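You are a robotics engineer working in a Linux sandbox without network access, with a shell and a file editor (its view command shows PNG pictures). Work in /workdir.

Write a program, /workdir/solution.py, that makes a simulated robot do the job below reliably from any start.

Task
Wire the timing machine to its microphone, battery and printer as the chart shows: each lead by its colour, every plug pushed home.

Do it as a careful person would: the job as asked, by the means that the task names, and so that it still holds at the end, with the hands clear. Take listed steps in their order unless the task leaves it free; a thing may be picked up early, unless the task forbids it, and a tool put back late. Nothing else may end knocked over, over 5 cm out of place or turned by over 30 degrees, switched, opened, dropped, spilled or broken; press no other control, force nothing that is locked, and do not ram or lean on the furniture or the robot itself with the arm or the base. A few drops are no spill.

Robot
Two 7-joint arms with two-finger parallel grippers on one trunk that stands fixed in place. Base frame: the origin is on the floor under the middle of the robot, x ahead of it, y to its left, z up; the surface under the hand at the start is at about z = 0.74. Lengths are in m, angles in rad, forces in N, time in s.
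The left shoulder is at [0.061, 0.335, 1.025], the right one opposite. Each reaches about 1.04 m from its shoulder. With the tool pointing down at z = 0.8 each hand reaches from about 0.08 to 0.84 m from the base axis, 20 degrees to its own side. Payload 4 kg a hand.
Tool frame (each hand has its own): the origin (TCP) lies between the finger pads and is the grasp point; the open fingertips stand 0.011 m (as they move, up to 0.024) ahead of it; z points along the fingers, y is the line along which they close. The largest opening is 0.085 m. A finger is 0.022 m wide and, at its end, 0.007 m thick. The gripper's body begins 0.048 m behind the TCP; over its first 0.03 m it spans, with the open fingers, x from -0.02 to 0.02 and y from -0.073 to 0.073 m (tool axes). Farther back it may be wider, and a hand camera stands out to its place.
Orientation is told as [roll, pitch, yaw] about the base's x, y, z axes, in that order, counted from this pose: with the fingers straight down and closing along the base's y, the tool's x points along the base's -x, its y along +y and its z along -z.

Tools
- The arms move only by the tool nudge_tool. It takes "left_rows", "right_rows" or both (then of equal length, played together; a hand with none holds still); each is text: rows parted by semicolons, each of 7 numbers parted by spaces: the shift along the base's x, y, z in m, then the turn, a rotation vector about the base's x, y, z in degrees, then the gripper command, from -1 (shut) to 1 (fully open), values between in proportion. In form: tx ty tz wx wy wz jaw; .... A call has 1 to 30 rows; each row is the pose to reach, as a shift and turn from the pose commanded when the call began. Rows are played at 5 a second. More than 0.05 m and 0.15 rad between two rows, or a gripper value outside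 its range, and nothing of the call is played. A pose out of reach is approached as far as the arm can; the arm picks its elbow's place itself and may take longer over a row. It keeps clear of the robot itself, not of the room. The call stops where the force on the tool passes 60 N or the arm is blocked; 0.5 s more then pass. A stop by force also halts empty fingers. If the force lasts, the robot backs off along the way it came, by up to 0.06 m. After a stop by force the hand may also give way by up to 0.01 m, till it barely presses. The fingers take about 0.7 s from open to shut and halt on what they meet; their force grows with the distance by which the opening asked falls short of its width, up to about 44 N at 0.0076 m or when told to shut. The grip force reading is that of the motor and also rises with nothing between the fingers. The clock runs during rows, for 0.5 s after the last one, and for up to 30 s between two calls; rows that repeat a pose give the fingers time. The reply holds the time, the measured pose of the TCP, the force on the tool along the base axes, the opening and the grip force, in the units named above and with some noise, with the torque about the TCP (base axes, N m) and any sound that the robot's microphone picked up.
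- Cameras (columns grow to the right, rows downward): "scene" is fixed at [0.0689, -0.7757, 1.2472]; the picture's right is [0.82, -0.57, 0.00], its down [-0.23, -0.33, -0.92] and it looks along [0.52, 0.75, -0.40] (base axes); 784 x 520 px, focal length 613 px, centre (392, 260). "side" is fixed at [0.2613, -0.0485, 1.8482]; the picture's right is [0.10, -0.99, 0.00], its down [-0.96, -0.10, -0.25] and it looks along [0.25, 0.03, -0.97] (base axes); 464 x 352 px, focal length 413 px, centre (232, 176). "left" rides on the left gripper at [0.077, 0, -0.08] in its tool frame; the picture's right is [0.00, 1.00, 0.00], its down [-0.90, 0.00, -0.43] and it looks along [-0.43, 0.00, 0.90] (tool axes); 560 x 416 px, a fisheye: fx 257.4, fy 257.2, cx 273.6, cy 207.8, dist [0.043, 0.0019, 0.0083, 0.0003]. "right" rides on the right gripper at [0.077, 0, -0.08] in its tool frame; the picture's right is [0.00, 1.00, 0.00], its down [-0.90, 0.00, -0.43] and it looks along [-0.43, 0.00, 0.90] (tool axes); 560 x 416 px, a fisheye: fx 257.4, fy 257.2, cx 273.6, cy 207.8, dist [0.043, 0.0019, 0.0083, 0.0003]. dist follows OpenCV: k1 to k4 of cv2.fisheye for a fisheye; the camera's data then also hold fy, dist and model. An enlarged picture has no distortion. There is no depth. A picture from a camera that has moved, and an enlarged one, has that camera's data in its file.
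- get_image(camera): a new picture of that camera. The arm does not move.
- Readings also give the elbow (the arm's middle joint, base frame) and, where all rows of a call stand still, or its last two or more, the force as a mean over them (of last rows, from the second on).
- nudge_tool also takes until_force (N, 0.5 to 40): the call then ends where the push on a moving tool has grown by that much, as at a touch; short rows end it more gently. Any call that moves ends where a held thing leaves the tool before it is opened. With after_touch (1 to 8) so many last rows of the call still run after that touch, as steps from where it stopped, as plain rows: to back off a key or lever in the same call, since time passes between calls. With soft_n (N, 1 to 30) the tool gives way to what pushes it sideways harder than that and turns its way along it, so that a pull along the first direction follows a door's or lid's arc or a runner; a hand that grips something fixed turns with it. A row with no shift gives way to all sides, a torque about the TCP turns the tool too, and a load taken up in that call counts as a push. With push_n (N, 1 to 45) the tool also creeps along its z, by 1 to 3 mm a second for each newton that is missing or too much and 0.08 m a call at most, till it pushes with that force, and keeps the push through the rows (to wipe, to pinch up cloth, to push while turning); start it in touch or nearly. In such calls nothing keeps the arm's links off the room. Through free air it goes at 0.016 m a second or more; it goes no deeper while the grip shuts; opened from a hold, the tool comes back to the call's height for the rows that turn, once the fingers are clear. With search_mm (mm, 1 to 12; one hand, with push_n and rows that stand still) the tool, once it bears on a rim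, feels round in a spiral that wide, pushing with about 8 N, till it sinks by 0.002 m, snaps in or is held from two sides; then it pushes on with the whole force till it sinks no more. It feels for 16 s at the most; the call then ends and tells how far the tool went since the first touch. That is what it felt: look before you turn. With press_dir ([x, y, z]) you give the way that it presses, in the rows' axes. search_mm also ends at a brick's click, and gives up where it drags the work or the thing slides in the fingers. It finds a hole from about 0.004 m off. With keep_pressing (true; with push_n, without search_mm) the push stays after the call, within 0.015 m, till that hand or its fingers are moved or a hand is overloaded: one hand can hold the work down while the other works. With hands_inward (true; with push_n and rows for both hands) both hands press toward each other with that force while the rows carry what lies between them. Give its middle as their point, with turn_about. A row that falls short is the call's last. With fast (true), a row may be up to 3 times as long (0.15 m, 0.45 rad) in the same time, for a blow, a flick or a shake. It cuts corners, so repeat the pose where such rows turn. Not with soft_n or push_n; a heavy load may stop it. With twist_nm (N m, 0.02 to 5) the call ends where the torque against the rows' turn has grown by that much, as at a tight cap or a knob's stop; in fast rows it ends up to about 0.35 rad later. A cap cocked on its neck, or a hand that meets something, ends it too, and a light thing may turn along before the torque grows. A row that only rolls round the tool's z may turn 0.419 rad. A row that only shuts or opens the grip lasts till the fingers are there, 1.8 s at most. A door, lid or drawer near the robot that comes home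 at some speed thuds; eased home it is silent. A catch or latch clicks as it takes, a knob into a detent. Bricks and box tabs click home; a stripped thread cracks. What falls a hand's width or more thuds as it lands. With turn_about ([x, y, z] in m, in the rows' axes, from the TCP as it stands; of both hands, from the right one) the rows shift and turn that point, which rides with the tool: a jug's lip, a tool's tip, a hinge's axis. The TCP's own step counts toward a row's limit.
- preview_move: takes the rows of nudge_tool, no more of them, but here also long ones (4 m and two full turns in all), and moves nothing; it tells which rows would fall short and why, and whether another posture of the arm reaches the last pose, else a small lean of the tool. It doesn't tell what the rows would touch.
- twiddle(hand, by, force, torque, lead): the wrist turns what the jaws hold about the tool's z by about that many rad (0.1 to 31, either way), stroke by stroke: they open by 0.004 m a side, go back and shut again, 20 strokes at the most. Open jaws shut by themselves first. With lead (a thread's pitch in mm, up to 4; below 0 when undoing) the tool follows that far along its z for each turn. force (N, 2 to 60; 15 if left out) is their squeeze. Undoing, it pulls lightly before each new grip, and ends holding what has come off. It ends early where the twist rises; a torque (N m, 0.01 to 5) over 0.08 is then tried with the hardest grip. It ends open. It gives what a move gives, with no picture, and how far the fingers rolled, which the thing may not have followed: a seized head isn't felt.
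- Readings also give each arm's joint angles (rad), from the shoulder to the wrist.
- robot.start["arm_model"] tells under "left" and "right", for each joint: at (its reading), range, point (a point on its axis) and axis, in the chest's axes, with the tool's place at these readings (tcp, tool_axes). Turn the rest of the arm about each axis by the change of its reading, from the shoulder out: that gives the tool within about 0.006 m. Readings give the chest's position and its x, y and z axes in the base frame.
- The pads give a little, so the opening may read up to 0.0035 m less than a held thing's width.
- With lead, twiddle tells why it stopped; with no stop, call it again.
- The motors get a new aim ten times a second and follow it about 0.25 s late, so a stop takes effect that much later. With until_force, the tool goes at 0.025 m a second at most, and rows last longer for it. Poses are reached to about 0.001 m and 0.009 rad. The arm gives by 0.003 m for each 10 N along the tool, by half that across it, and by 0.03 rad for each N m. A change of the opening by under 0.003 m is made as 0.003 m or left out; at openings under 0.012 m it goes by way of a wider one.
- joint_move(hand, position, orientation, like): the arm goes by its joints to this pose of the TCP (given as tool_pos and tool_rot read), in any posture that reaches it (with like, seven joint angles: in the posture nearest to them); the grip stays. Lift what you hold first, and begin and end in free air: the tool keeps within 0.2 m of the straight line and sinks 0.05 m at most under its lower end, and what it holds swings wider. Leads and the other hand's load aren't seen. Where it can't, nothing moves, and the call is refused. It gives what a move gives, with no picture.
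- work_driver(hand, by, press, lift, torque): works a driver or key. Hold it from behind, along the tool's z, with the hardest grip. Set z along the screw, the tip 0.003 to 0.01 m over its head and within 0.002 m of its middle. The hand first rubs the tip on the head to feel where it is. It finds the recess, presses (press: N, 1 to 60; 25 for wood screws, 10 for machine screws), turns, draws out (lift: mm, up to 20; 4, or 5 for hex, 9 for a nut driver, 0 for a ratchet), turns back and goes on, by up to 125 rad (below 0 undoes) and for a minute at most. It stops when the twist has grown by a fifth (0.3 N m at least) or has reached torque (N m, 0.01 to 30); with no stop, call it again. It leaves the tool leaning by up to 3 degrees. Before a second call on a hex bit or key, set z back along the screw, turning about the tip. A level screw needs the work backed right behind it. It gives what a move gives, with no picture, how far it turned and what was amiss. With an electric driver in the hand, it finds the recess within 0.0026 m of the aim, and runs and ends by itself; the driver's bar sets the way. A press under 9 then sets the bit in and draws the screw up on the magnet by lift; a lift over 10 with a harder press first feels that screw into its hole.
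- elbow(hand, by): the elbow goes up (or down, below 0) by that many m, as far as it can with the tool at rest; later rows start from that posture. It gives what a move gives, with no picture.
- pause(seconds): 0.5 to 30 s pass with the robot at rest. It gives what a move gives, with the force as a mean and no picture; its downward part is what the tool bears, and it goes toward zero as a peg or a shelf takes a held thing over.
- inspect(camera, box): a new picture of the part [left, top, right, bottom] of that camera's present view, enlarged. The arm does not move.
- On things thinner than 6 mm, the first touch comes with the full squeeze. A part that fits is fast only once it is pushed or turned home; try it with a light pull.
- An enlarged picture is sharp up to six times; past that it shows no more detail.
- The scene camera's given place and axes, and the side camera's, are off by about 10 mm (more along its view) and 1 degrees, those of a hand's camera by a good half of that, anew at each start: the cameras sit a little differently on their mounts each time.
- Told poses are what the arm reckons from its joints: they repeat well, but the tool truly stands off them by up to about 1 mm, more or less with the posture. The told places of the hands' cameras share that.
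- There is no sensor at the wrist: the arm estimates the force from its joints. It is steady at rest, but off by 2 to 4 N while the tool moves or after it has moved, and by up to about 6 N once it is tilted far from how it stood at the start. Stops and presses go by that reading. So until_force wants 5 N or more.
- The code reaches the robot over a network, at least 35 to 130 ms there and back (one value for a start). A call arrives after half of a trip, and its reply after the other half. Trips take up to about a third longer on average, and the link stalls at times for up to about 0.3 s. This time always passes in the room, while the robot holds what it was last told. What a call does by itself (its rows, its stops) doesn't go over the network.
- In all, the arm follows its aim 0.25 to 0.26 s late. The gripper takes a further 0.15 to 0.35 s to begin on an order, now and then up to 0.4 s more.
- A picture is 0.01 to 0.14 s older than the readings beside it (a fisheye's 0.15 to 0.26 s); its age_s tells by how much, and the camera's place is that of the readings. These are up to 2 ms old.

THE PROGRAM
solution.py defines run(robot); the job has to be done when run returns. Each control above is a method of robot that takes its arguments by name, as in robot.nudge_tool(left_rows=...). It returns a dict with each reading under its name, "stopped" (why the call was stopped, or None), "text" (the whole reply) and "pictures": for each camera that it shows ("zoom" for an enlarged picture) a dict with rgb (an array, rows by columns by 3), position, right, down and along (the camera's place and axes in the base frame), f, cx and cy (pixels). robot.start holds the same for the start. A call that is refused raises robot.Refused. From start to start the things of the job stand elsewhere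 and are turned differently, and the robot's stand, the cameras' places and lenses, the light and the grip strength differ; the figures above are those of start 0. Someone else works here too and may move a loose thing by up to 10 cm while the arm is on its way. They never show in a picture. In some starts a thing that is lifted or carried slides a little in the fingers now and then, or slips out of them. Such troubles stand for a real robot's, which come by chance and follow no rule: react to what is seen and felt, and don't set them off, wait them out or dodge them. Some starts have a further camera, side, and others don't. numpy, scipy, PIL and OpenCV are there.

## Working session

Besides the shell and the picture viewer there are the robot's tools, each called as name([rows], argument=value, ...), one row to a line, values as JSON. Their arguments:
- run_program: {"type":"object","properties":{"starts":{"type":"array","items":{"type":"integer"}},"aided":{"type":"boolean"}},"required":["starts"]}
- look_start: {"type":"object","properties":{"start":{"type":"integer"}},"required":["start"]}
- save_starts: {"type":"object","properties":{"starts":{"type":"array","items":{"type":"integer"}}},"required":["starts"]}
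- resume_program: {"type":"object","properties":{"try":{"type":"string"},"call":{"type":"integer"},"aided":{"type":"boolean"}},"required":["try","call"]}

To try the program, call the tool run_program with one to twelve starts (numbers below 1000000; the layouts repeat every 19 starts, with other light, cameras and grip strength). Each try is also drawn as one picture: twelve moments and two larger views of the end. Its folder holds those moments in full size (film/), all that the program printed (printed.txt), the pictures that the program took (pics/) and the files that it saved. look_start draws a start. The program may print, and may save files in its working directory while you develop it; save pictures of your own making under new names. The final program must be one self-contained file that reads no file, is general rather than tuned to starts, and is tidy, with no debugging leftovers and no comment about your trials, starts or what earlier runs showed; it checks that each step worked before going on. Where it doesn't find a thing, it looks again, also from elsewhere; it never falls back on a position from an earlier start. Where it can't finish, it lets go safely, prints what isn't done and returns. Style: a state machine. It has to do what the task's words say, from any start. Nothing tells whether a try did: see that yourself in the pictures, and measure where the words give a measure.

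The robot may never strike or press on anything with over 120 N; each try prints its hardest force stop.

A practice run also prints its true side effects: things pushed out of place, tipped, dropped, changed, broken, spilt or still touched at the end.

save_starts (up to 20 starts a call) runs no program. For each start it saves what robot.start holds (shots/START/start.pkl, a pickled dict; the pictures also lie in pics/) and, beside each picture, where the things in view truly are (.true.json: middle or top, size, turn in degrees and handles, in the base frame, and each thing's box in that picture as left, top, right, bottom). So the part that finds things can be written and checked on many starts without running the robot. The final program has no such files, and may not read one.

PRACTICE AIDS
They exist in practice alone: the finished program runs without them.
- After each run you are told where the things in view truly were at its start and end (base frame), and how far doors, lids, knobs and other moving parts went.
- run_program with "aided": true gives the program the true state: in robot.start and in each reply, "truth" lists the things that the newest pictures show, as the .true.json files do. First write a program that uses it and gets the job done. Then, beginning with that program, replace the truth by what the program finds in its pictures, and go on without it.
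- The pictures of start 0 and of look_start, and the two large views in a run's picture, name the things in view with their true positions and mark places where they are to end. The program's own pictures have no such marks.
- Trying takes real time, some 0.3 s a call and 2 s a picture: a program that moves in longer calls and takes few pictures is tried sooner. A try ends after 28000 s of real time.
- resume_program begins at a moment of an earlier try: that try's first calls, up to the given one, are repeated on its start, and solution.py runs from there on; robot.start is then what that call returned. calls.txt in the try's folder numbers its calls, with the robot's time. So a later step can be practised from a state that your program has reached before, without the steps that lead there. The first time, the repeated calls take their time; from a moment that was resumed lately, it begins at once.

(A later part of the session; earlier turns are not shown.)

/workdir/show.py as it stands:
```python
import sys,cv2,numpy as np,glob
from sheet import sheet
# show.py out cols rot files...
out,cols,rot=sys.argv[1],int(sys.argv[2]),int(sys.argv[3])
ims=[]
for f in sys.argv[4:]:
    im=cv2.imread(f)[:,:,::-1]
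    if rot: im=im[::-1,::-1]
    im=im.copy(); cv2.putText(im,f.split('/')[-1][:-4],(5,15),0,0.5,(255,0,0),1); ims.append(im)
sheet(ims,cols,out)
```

```bash
cd /workdir; cut -c1-330 runs/004_start0/printed.txt | awk '!/^[0-9]+ depth/ || $1<16 || /heard/' | head -80; P=runs/004_start0/pics; Z=($(ls $P/*_zoom.png)); python3 show.py v/a.png 4 1 ${Z[@]:0:4} ${Z[@]:8:8}
```

```text
{'name': 'red plug', 'centre': [0.533, -0.063, 0.746], 'size': [0.011, 0.011, 0.048], 'yaw': -74.0, 'tilt': 90, 'foot_top_z': [0.74, 0.751]}
touch [0.5259, -0.0661, 0.7658] [1.3, 0.5, 2.3] stopped in row 12 (right hand): the force on the tool changed by as much as was asked; the commanded pose now lies on the row's line, as far along as the tool got 0.03
grip [0.5262, -0.0662, 0.7674] [2.0, -0.2, 0.9] 0.0112 43.7
(np.float64(0.021142981715178033), np.float64(-0.02189999999999992))
0 depth -2.9 side 0.3 up 0.0 [-0.4, -0.5, -0.2] [0.12, -0.2, -0.05] None []
1 depth -1.4 side 0.2 up 0.1 [-0.1, -0.2, -0.4] [0.01, -0.09, 0.03] None []
2 depth -0.1 side 0.7 up 0.0 [-0.4, 0.0, -0.5] [0.03, -0.06, 0.15] None []
3 depth 1.1 side 0.5 up 0.0 [-2.1, -1.0, 0.5] [0.09, 0.0, 0.08] None []
4 depth 2.0 side 0.6 up 0.1 [-3.7, -1.3, 0.3] [0.11, -0.04, 0.08] None []
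5 depth 2.7 side 0.6 up 0.2 [-4.8, -1.4, 1.2] [0.07, 0.06, 0.08] None []
6 depth 3.7 side 0.4 up 0.2 [-6.1, -1.5, 1.6] [0.1, 0.07, 0.12] None []
7 depth 4.2 side 0.5 up 0.2 [-8.1, -2.4, 2.0] [-0.04, 0.04, 0.05] None []
8 depth 4.9 side 0.6 up 0.2 [-9.9, -2.1, 2.9] [0.01, 0.09, 0.06] None []
9 depth 5.3 side 0.7 up 0.3 [-12.2, -2.4, 3.3] [-0.02, 0.07, 0.06] None []
10 depth 5.8 side 0.8 up 0.3 [-13.5, -2.6, 3.8] [-0.14, 0.12, -0.03] None []
11 depth 8.6 side 0.6 up 0.2 [-11.4, -1.4, 3.3] [-0.16, 0.06, -0.09] None ['heard: snap']
12 depth 10.0 side 0.7 up 0.2 [-11.8, -2.4, 3.8] [-0.13, -0.01, -0.09] None []
13 depth 10.0 side 0.7 up 0.2 [-14.5, -3.1, 4.7] [-0.13, 0.01, -0.1] None []
14 depth 10.2 side 0.8 up 0.0 [-16.8, -3.8, 5.6] [-0.15, 0.05, -0.1] None []
15 depth 10.3 side 0.8 up -0.1 [-19.4, -4.6, 6.7] [-0.22, 0.13, -0.07] None []
{'name': 'red plug', 'centre': [0.514, 0.017, 0.746], 'size': [0.011, 0.011, 0.048], 'yaw': -41.0, 'tilt': 90, 'foot_top_z': [0.74, 0.751]}
touch [0.5094, 0.0099, 0.7659] [-0.2, 0.4, 1.0] stopped in row 12 (right hand): the force on the tool changed by as much as was asked; the commanded pose now lies on the row's line, as far along as the tool got 0.03
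grip [0.509, 0.0106, 0.7675] [0.9, 1.4, -0.8] 0.0112 44.0
(np.float64(0.02135572687815554), np.float64(-0.02199999999999991))
0 depth -2.6 side 0.3 up 0.1 [-0.6, 1.0, -0.9] [-0.13, -0.25, 0.04] None []
1 depth -1.2 side 0.7 up -0.2 [-0.7, 0.5, -0.9] [-0.07, -0.36, -0.03] None []
2 depth 0.3 side 0.4 up 0.0 [-0.5, 0.2, -1.0] [-0.01, -0.29, -0.1] None []
3 depth 1.7 side 1.1 up -0.1 [-1.4, 1.2, -1.6] [-0.03, -0.13, -0.07] None []
4 depth 2.7 side 0.8 up -0.1 [-2.7, 1.2, -1.0] [0.05, -0.05, -0.05] None []
5 depth 3.1 side 0.8 up 0.0 [-3.1, 1.6, -0.9] [-0.09, 0.03, -0.09] None []
6 depth 3.7 side 1.1 up 0.1 [-4.7, 0.9, 0.0] [-0.1, 0.1, -0.03] None []
7 depth 4.1 side 1.2 up 0.0 [-6.1, 1.3, 0.4] [-0.16, 0.14, -0.05] None []
8 depth 5.2 side 1.1 up 0.0 [-8.2, -0.2, 0.8] [-0.02, 0.2, -0.03] None []
9 depth 5.4 side 1.1 up 0.0 [-9.2, -0.5, 1.3] [-0.02, 0.21, -0.03] None []
10 depth 6.2 side 0.9 up 0.4 [-11.1, -1.7, 2.0] [0.01, 0.28, -0.01] None []
11 depth 6.7 side 0.9 up 0.4 [-12.9, -1.5, 2.7] [-0.04, 0.32, -0.04] None []
12 depth 9.1 side 1.1 up 0.1 [-11.3, -1.6, 3.9] [-0.06, 0.22, 0.0] None []
13 depth 10.1 side 1.1 up 0.1 [-11.3, -1.6, 4.6] [-0.07, 0.27, -0.08] None ['heard: snap']
14 depth 10.6 side 1.3 up 0.0 [-12.6, -2.9, 4.7] [0.02, 0.31, -0.06] None []
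15 depth 10.7 side 1.3 up 0.0 [-14.6, -3.1, 5.3] [0.01, 0.33, -0.06] None []
{'name': 'white plug', 'centre': [0.532, -0.213, 0.745], 'size': [0.016, 0.01, 0.047], 'yaw': -93.0, 'tilt': 90, 'foot_top_z': [0.74, 0.75]}
touch [0.5252, -0.2136, 0.766] [0.3, 1.4, 3.0] stopped in row 10 (right hand): the force on the tool changed by as much as was asked; the commanded pose now lies on the row's line, as far along as the tool got 0.03
grip [0.5254, -0.2137, 0.7668] [0.5, 1.1, 2.0] 0.016 43.5
(np.float64(0.02110665571625309), np.float64(-0.022299999999999986))
0 depth -1.9 side -0.2 up 0.1 [1.6, -0.1, -0.2] [-0.08, 0.12, -0.06] None []
1 depth -0.8 side 0.0 up 0.0 [0.9, 0.5, 0.0] [-0.15, 0.13, -0.1] None []
2 depth 0.8 side -0.2 up -0.5 [-0.5, 1.0, -0.6] [-0.18, 0.06, -0.06] None []
3 depth 2.1 side 0.5 up -0.5 [-2.3, 1.6, 0.3] [-0.21, 0.09, -0.01] None []
4 depth 2.4 side 0.4 up -0.4 [-3.2, 1.9, 0.5] [-0.18, 0.08, 0.0] None []
5 depth 3.1 side 0.4 up -0.4 [-5.0, 1.3, 0.1] [-0.09, -0.06, -0.03] None []
6 depth 3.9 side 0.9 up -0.3 [-7.3, 1.8, 1.4] [-0.04, -0.03, 0.0] None []
7 depth 4.5 side 0.9 up -0.3 [-8.1, 2.0, 1.6] [-0.09, 0.01, 0.03] None []
8 depth 6.2 side 1.3 up -0.3 [-7.9, 1.7, 1.2] [-0.07, 0.04, 0.03] None []
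9 depth 6.2 side 1.3 up -0.3 [-10.7, 2.1, 2.4] [-0.06, 0.07, 0.02] None []
10 depth 8.6 side 0.8 up -0.2 [-8.4, 1.8, 1.8] [-0.17, 0.16, 0.0] None ['heard: snap']
11 depth 9.0 side 0.8 up -0.2 [-11.0, 2.4, 3.0] [-0.15, 0.19, 0.0] None []
12 depth 10.1 side 1.4 up -0.1 [-13.2, 3.2, 3.5] [-0.23, 0.18, -0.07] None []
13 depth 10.3 side 1.6 up -0.1 [-14.8, 3.8, 3.8] [-0.18, 0.24, -0.11] None []
14 depth 11.2 side 1.7 up -0.2 [-15.9, 3.6, 4.5] [-0.04, 0.24, -0.15] None []
15 depth 12.5 side 2.5 up -0.1 [-15.6, 5.1, 4.1] [-0.19, 0.04, -0.07] None []
{'name': 'yellow plug', 'centre': [0.522, 0.316, 0.746], 'size': [0.013, 0.013, 0.068], 'yaw': -92.0, 'tilt': 90, 'foot_top_z': [0.74, 0.753]}
touch [0.5051, 0.316, 0.766] [0.1, -0.9, 0.5] stopped in row 12 (left hand): the force on the tool changed by as much as was asked; the commanded pose now lies on the row's line, as far along as the tool got 0.0304
grip [0.5043, 0.315, 0.7669] [-1.2, -1.4, 0.1] 0.0128 43.9
(np.float64(0.021689217638238095), np.float64(-0.021399999999999975))
0 depth -1.7 side 0.4 up 0.0 [-0.2, -2.2, 0.9] [0.38, -0.15, 0.16] None []
1 depth -1.1 side -0.0 up 0.2 [-1.3, -0.6, -0.7] [0.23, -0.34, 0.17] None []
2 depth 0.2 side 0.5 up 0.0 [0.2, -1.5, -1.3] [0.26, -0.05, 0.02] None []
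3 depth 2.4 side 0.6 up -0.3 [-0.4, -1.7, -2.4] [0.38, -0.05, 0.26] None []
4 depth 3.1 side 0.7 up -0.5 [-0.6, -0.9, -3.9] [0.43, -0.03, 0.35] None []
5 depth 5.5 side 0.4 up -0.4 [-1.3, -1.7, -2.3] [0.55, -0.07, 0.39] None []
6 depth 6.1 side 0.3 up -0.7 [-1.8, -1.2, -2.6] [0.56, -0.05, 0.42] None []
7 depth 8.1 side 0.3 up -0.5 [-0.7, -0.8, -3.5] [0.46, 0.01, 0.35] None []
8 depth 8.9 side 0.2 up -0.3 [-1.2, -0.2, -3.2] [0.47, 0.06, 0.36] None []
9 depth 10.3 side 0.4 up -0.5 [-3.1, 0.2, -2.2] [0.33, 0.04, 0.33] None []
10 depth 11.0 side 0.2 up -0.3 [-4.1, 0.2, -2.2] [0.31, 0.06, 0.27] None []
11 depth 12.2 side 0.3 up -0.7 [-4.1, 1.6, -0.1] [0.19, 0.19, 0.28] None []
12 depth 14.2 side 0.4 up -0.4 [-4.1, 0.8, -1.4] [0.25, 0.09, 0.32] None []
13 depth 15.2 side 0.2 up -0.3 [-4.7, 0.1, -2.7] [0.29, 0.08, 0.27] None []
14 depth 16.5 side 0.1 up -0.2 [-4.7, 0.8, -2.2] [0.19, 0.08, 0.27] None []
15 depth 17.3 side 0.4 up -0.4 [-5.2, 1.0, -1.2] [0.25, 0.19, 0.31] None []
```

View /workdir/v/a.png

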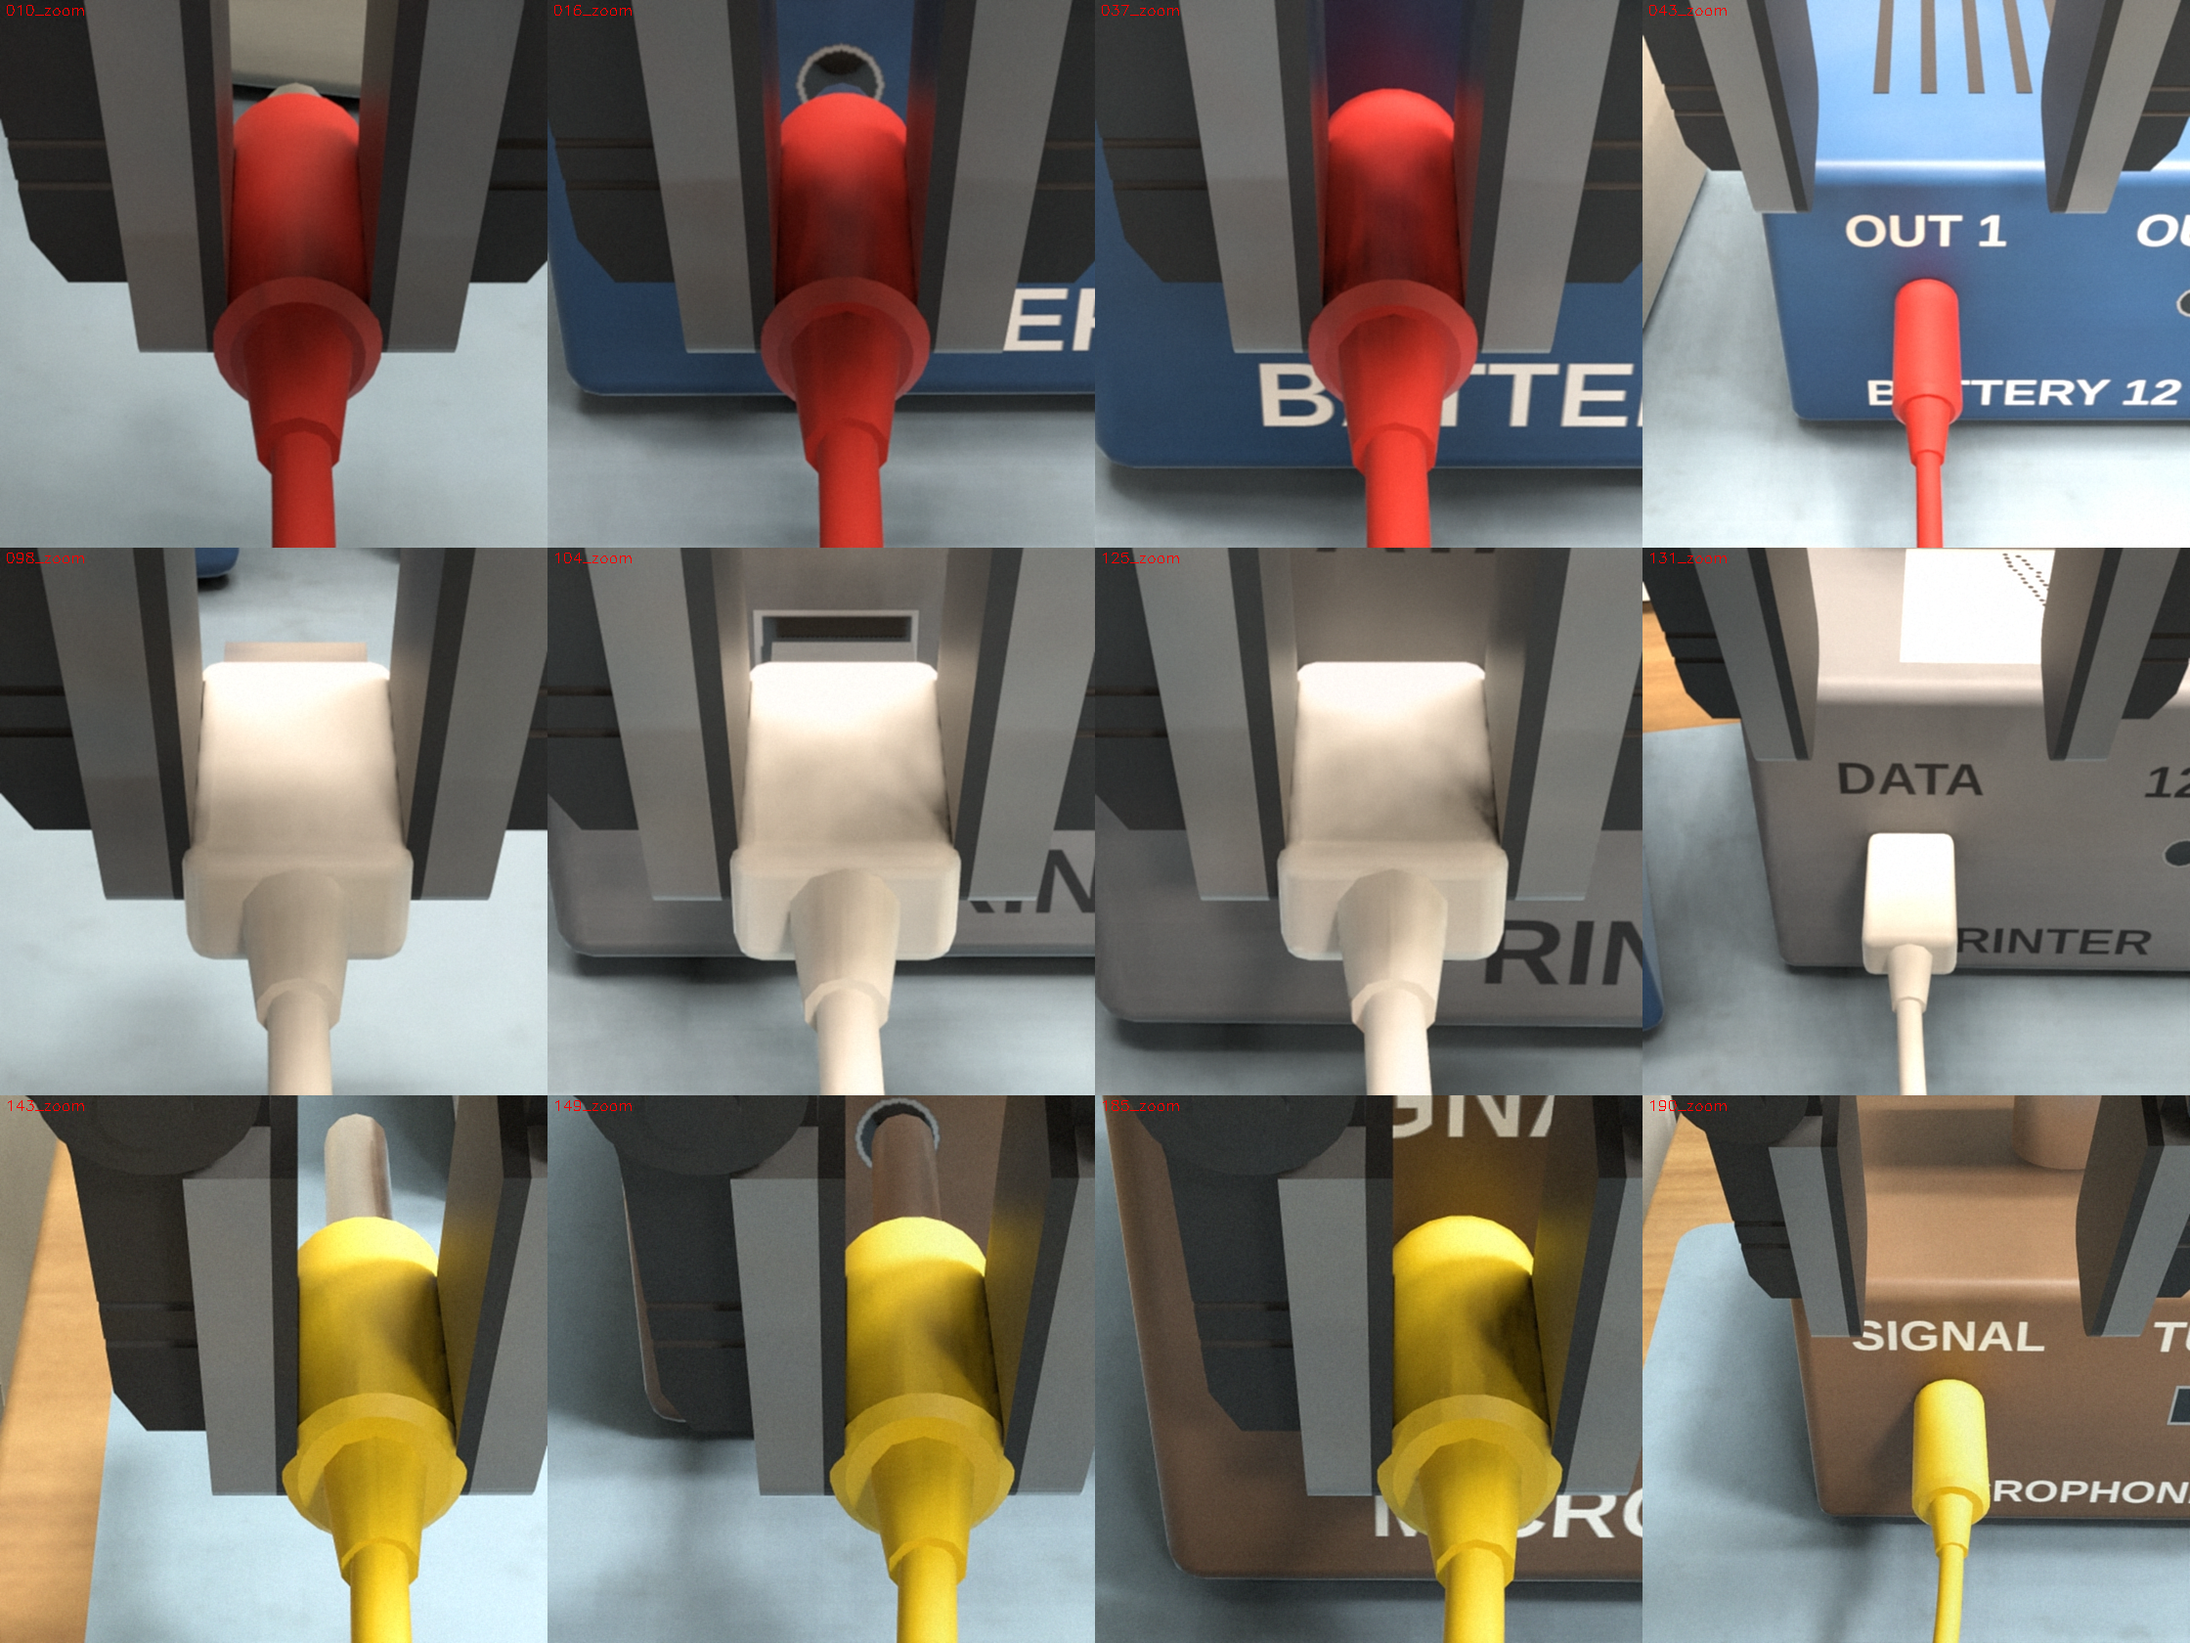

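View /workdir/runs/004_start0/film.png

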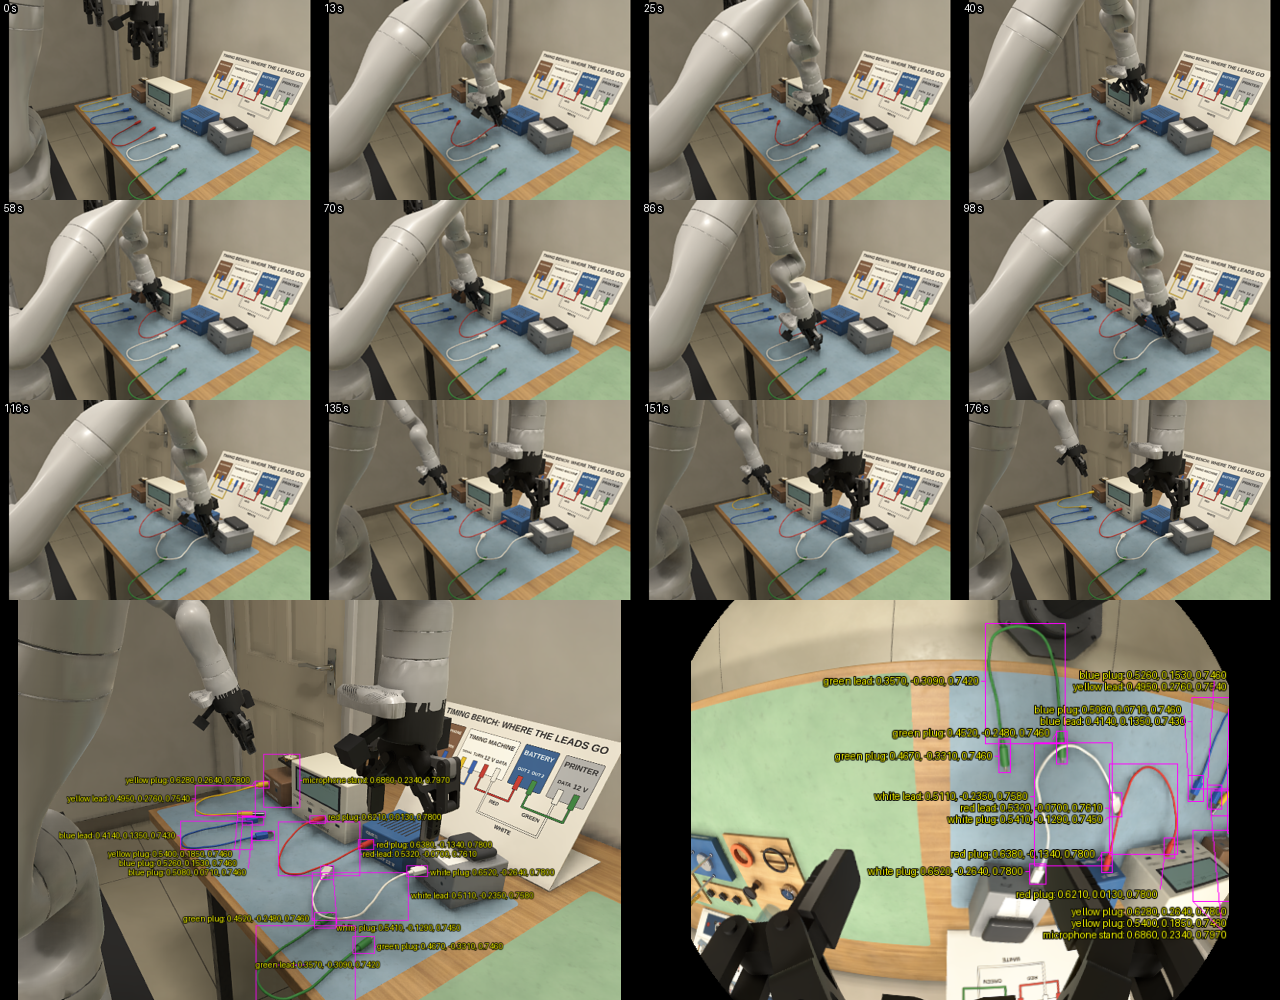

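```bash
cd /workdir; cut -c1-130 runs/004_start0/printed.txt | awk '/^[0-9]+ depth/ && $1>=16' | head -11; python3 - <<'E'
import pickle
log=pickle.load(open('runs/004_start0/log.pkl','rb'))
for t,r in log:
    if 'heard' in r['text']: print({k:v for k,v in r.items() if k not in('truth','text','pictures')}); break
for t,r in log:
    if r['stopped']: print(r['stopped']); print([k for k in r]); break
E
grep "^[0-9]* .* s" runs/004_start0/calls.txt | tail -1
```

```text
16 depth 18.2 side 0.4 up -0.2 [-7.3, 0.6, -0.1] [0.25, 0.15, 0.42] None []
17 depth 18.7 side 0.3 up -0.1 [-9.2, 1.8, 0.7] [0.12, 0.16, 0.32] None []
18 depth 19.3 side 0.3 up -0.3 [-11.8, 2.1, 1.4] [0.05, 0.08, 0.21] None []
19 depth 19.5 side 0.3 up -0.3 [-12.3, 2.1, 1.4] [0.05, 0.07, 0.21] None []
20 depth 19.8 side 0.7 up -0.3 [-13.8, 2.1, 2.8] [-0.02, 0.2, 0.18] None []
21 depth 21.7 side 0.7 up -0.3 [-14.4, 2.1, 3.1] [-0.05, 0.08, 0.14] None []
22 depth 23.1 side 0.5 up -0.3 [-14.4, 1.5, 4.0] [0.17, 0.11, 0.25] None []
23 depth 24.9 side 0.7 up -0.4 [-16.4, 2.0, 1.8] [0.1, -0.29, 0.25] None []
24 depth 26.7 side 0.6 up -0.4 [-15.9, 1.6, 2.1] [0.03, -0.09, 0.23] None []
25 depth 27.5 side 0.9 up -0.4 [-15.5, 3.3, 1.3] [-0.12, -0.1, 0.17] None []
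26 depth 28.8 side 0.6 up -0.5 [-16.3, 4.3, 2.6] [-0.18, -0.04, 0.1] None []
{'stopped': None, 'time_s': 29.2, 'left_tool_pos': [0.4209, 0.1837, 1.15], 'left_tool_rot': [-0.002, -0.001, -0.002], 'left_contact_force': [0.9, -1.9, -0.6], 'left_mean force': [0.85, -1.86, -0.49], 'left_moment': [0.23, -0.01, 0.12], 'left_finger_gap': 0.0852, 'left_grip_force': 0.0, 'left_joint angles': [0.112, 0.199, -0.349, 1.314, 0.066, 1.637, 2.693], 'left_elbow': [0.1412, 0.327, 1.4378], 'right_tool_pos': [0.6289, -0.1354, 0.8021], 'right_tool_rot': [0.002, -0.344, 0.108], 'right_contact_force': [-11.4, -1.4, 3.3], 'right_mean force': [-11.42, -1.45, 3.33], 'right_moment': [-0.16, 0.06, -0.09], 'right_finger_gap': 0.0112, 'right_grip_force': 44.1, 'right_joint angles': [0.066, 0.836, -0.504, 1.637, 0.925, 0.572, 2.135], 'right_elbow': [0.37, -0.3149, 1.3092], "right joints allow a turn about the tool's z of": [6.283, -1.047], 'chest position': [-0.0003, 0.0001, 1.0248], 'chest axes': [[1.0, 0.0, 0.0003], [0.0, 1.0, 0.0], [-0.0003, 0.0, 1.0]], 'heard': 'snap'}
stopped in row 12 (right hand): the force on the tool changed by as much as was asked; the commanded pose now lies on the row's line, as far along as the tool got
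['stopped', 'text', 'time_s', 'left_tool_pos', 'left_tool_rot', 'left_contact_force', 'left_moment', 'left_finger_gap', 'left_grip_force', 'left_joint angles', 'left_elbow', 'right_tool_pos', 'right_tool_rot', 'right_contact_force', 'right_moment', 'right_finger_gap', 'right_grip_force', 'right_joint angles', 'right_elbow', "right joints allow a turn about the tool's z of", 'chest position', 'chest axes', 'stopped in row 12 (right hand)', 'truth', 'pictures']
167 176.1 s nudge_tool
```

```bash
mkdir -p /workdir/src; cd /workdir; cat > src/a_core.py <<'E'
import cv2
import numpy as np
from scipy.optimize import least_squares
from scipy.spatial.transform import Rotation

TABLE = 0.74
UP = np.array([0.0, 0.0, 1.0])
FINGERS_DOWN = np.diag([-1.0, 1.0, -1.0])
CAMERA_PLACE = np.array([0.077, 0.0, -0.08])
CAMERA_AXES = np.array([[0.0, 1.0, 0.0], [-0.9026, 0.0, -0.4305], [-0.4305, 0.0, 0.9026]])


def heading(yaw):
    return np.array([np.cos(yaw), np.sin(yaw), 0.0])


def leftward(yaw):
    return np.array([-np.sin(yaw), np.cos(yaw), 0.0])


def wrap(angle):
    return (angle + np.pi) % (2 * np.pi) - np.pi


def turned(yaw, rise=0.0, roll=0.0):
    """Axes (ahead, left, up) as columns, after a roll, a rise of the nose and a yaw."""
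    return Rotation.from_euler("xyz", [roll, -rise, yaw]).as_matrix()


def tool_axes(yaw, tilt=0.0, roll=0.0):
    """Tool axes with the fingers swung forward from the vertical by tilt."""
    return turned(yaw, tilt, roll) @ FINGERS_DOWN


class View:
    """A picture of a hand camera, placed by the tool's pose and the camera's mount error."""

    def __init__(self, picture, tcp, axes, mount):
        self.picture, self.rgb = picture, picture["rgb"]
        self.tcp, self.axes = tcp, axes
        self.remount(mount)

    def remount(self, mount):
        self.eye = self.tcp + self.axes @ (CAMERA_PLACE + mount[:3] @ CAMERA_AXES)
        self.frame = Rotation.from_rotvec(mount[3:]).as_matrix().T @ CAMERA_AXES @ self.axes.T
        return self

    def project(self, points):
        p = self.picture
        c = (np.asarray(points) - self.eye) @ self.frame.T
        if p.get("model") == "fisheye":
            r = np.maximum(np.hypot(c[..., 0], c[..., 1]), 1e-9)
            t = np.arctan2(r, c[..., 2])
            scale = t * np.polyval([*p["dist"][::-1], 1.0], t * t) / r
        else:
            scale = 1.0 / np.maximum(c[..., 2], 1e-6)
        return np.stack([p["f"] * scale * c[..., 0] + p["cx"],
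                         p.get("fy", p["f"]) * scale * c[..., 1] + p["cy"]], -1)

    def holds(self, pixels, margin=0):
        rows, columns = self.rgb.shape[:2]
        return np.all((pixels >= margin) & (pixels <= [columns - 1 - margin, rows - 1 - margin]), -1)

    def sample(self, points, image=None):
        """The picture's values at a two-dimensional grid of points."""
        return lookup(self.rgb if image is None else image, self.project(points))


def lookup(image, pixels):
    pixels = np.clip(pixels, -1e4, 1e4).astype(np.float32)
    return cv2.remap(image, pixels[..., 0], pixels[..., 1], cv2.INTER_LINEAR)
E
cat > src/x_rec.py <<'E'


import pickle as _pickle, time as _time
class _Rec:
    def __init__(s, robot):
        s._r = robot; s.start = robot.start; s.Refused = robot.Refused; s.log = [('start', {}, robot.start, '')]; s.tag = ''
    def __getattr__(s, name):
        f = getattr(s._r, name)
        def g(**kw):
            r = f(**kw)
            s.log.append((name, kw, {k: v for k, v in r.items() if k != 'text' or name != 'nudge_tool'}, s.tag)); return r
        return g
    def save(s):
        out = []
        for n, kw, r, tag in s.log:
            r = dict(r)
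            if 'pictures' in r:
                r['pictures'] = {c: dict(p, rgb=cv2.imencode('.jpg', p['rgb'], [cv2.IMWRITE_JPEG_QUALITY, 98, cv2.IMWRITE_JPEG_SAMPLING_FACTOR, cv2.IMWRITE_JPEG_SAMPLING_FACTOR_444])[1]) for c, p in r['pictures'].items()}
            out.append((n, kw, r, tag))
        _pickle.dump(out, open('log.pkl', 'wb'))
E
cat > src/x_collect.py <<'E'


class H:
    def __init__(s, robot):
        s.r = robot; s.last = robot.start; s.jaw = {'left': 1, 'right': 1}
    def pose(s, h):
        return np.array(s.last[h + '_tool_pos']), Rotation.from_euler('xyz', s.last[h + '_tool_rot']).as_matrix() @ FINGERS_DOWN
    def move(s, h, p=None, R=None, jaw=None, step=0.045, hold=2, d=None, **kw):
        p0, Ra = s.pose(h)
        if d is None: d = np.zeros(3) if p is None else np.array(p) - p0
        d = np.array(d, float)
        w = np.zeros(3) if R is None else Rotation.from_matrix(R @ Ra.T).as_rotvec()
        if jaw is not None: s.jaw[h] = jaw
        n = int(max(1, np.ceil(np.linalg.norm(d) / step), np.ceil(np.linalg.norm(w) / 0.13)))
        fr = list(np.arange(1, n + 1) / n) + [1] * hold
        rows = ';'.join(' '.join('%.5f' % v for v in [*(d * f), *np.degrees(w * f), s.jaw[h]]) for f in fr)
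        s.last = s.r.nudge_tool(**{h + '_rows': rows}, **kw)
        if s.last['stopped']: print(s.last['stopped'])
        return s.last
    def zoom(s, h, pts):
        v = View(s.r.start['pictures'][h], *s.pose(h), np.zeros(6)); uv = v.project(pts)
        return s.r.inspect(camera=h, box=[int(a) for a in (*np.maximum(uv.min(0), 0), *np.minimum(uv.max(0), [559, 415]))])
E
cat > exp1.py <<'E'
def run(robot):
    robot = _Rec(robot); x = H(robot); rad = np.radians
    T = {}
    for t in robot.start['truth']: T.setdefault(t['name'], []).append(t)
    x.move('right', [0.42, -0.42, 1.05], tool_axes(0))
    for h, ys, cols in (('left', (0.28, 0.10), ('yellow', 'blue')), ('right', (-0.22, -0.04), ('red', 'white', 'green'))):
        for y in ys:
            x.move(h, [0.42, y, 0.95], tool_axes(0, rad(30)))
            robot.tag = 'survey'; robot.get_image(camera=h); robot.inspect(camera=h, box=[124, 50, 424, 280])
        for c in cols:
            P = T[c + ' plug']; m = np.mean([t['centre'] for t in P], 0)
            x.move(h, [m[0] + 0.077, m[1], 0.96], tool_axes(0))
            robot.tag = 'lead ' + c; robot.get_image(camera=h)
            x.zoom(h, [m + [a * 0.12, b * 0.15, 0] for a in (-1, 1) for b in (-1, 1)])
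            for t in P:
                robot.tag = 'plug ' + c
                x.zoom(h, [np.array(t['centre']) + [a * 0.06, b * 0.06, 0] for a in (-1, 1) for b in (-1, 1)])
        x.move(h, [0.42, 0.5 if h == 'left' else -0.42, 1.05], tool_axes(0))
    robot.save()
E
cat src/a_core.py src/x_rec.py src/x_collect.py exp1.py > solution.py; df -h /workdir
```

```text
Filesystem      Size  Used Avail Use% Mounted on
/dev/vda        252G  1.7G   80G   3% /
```

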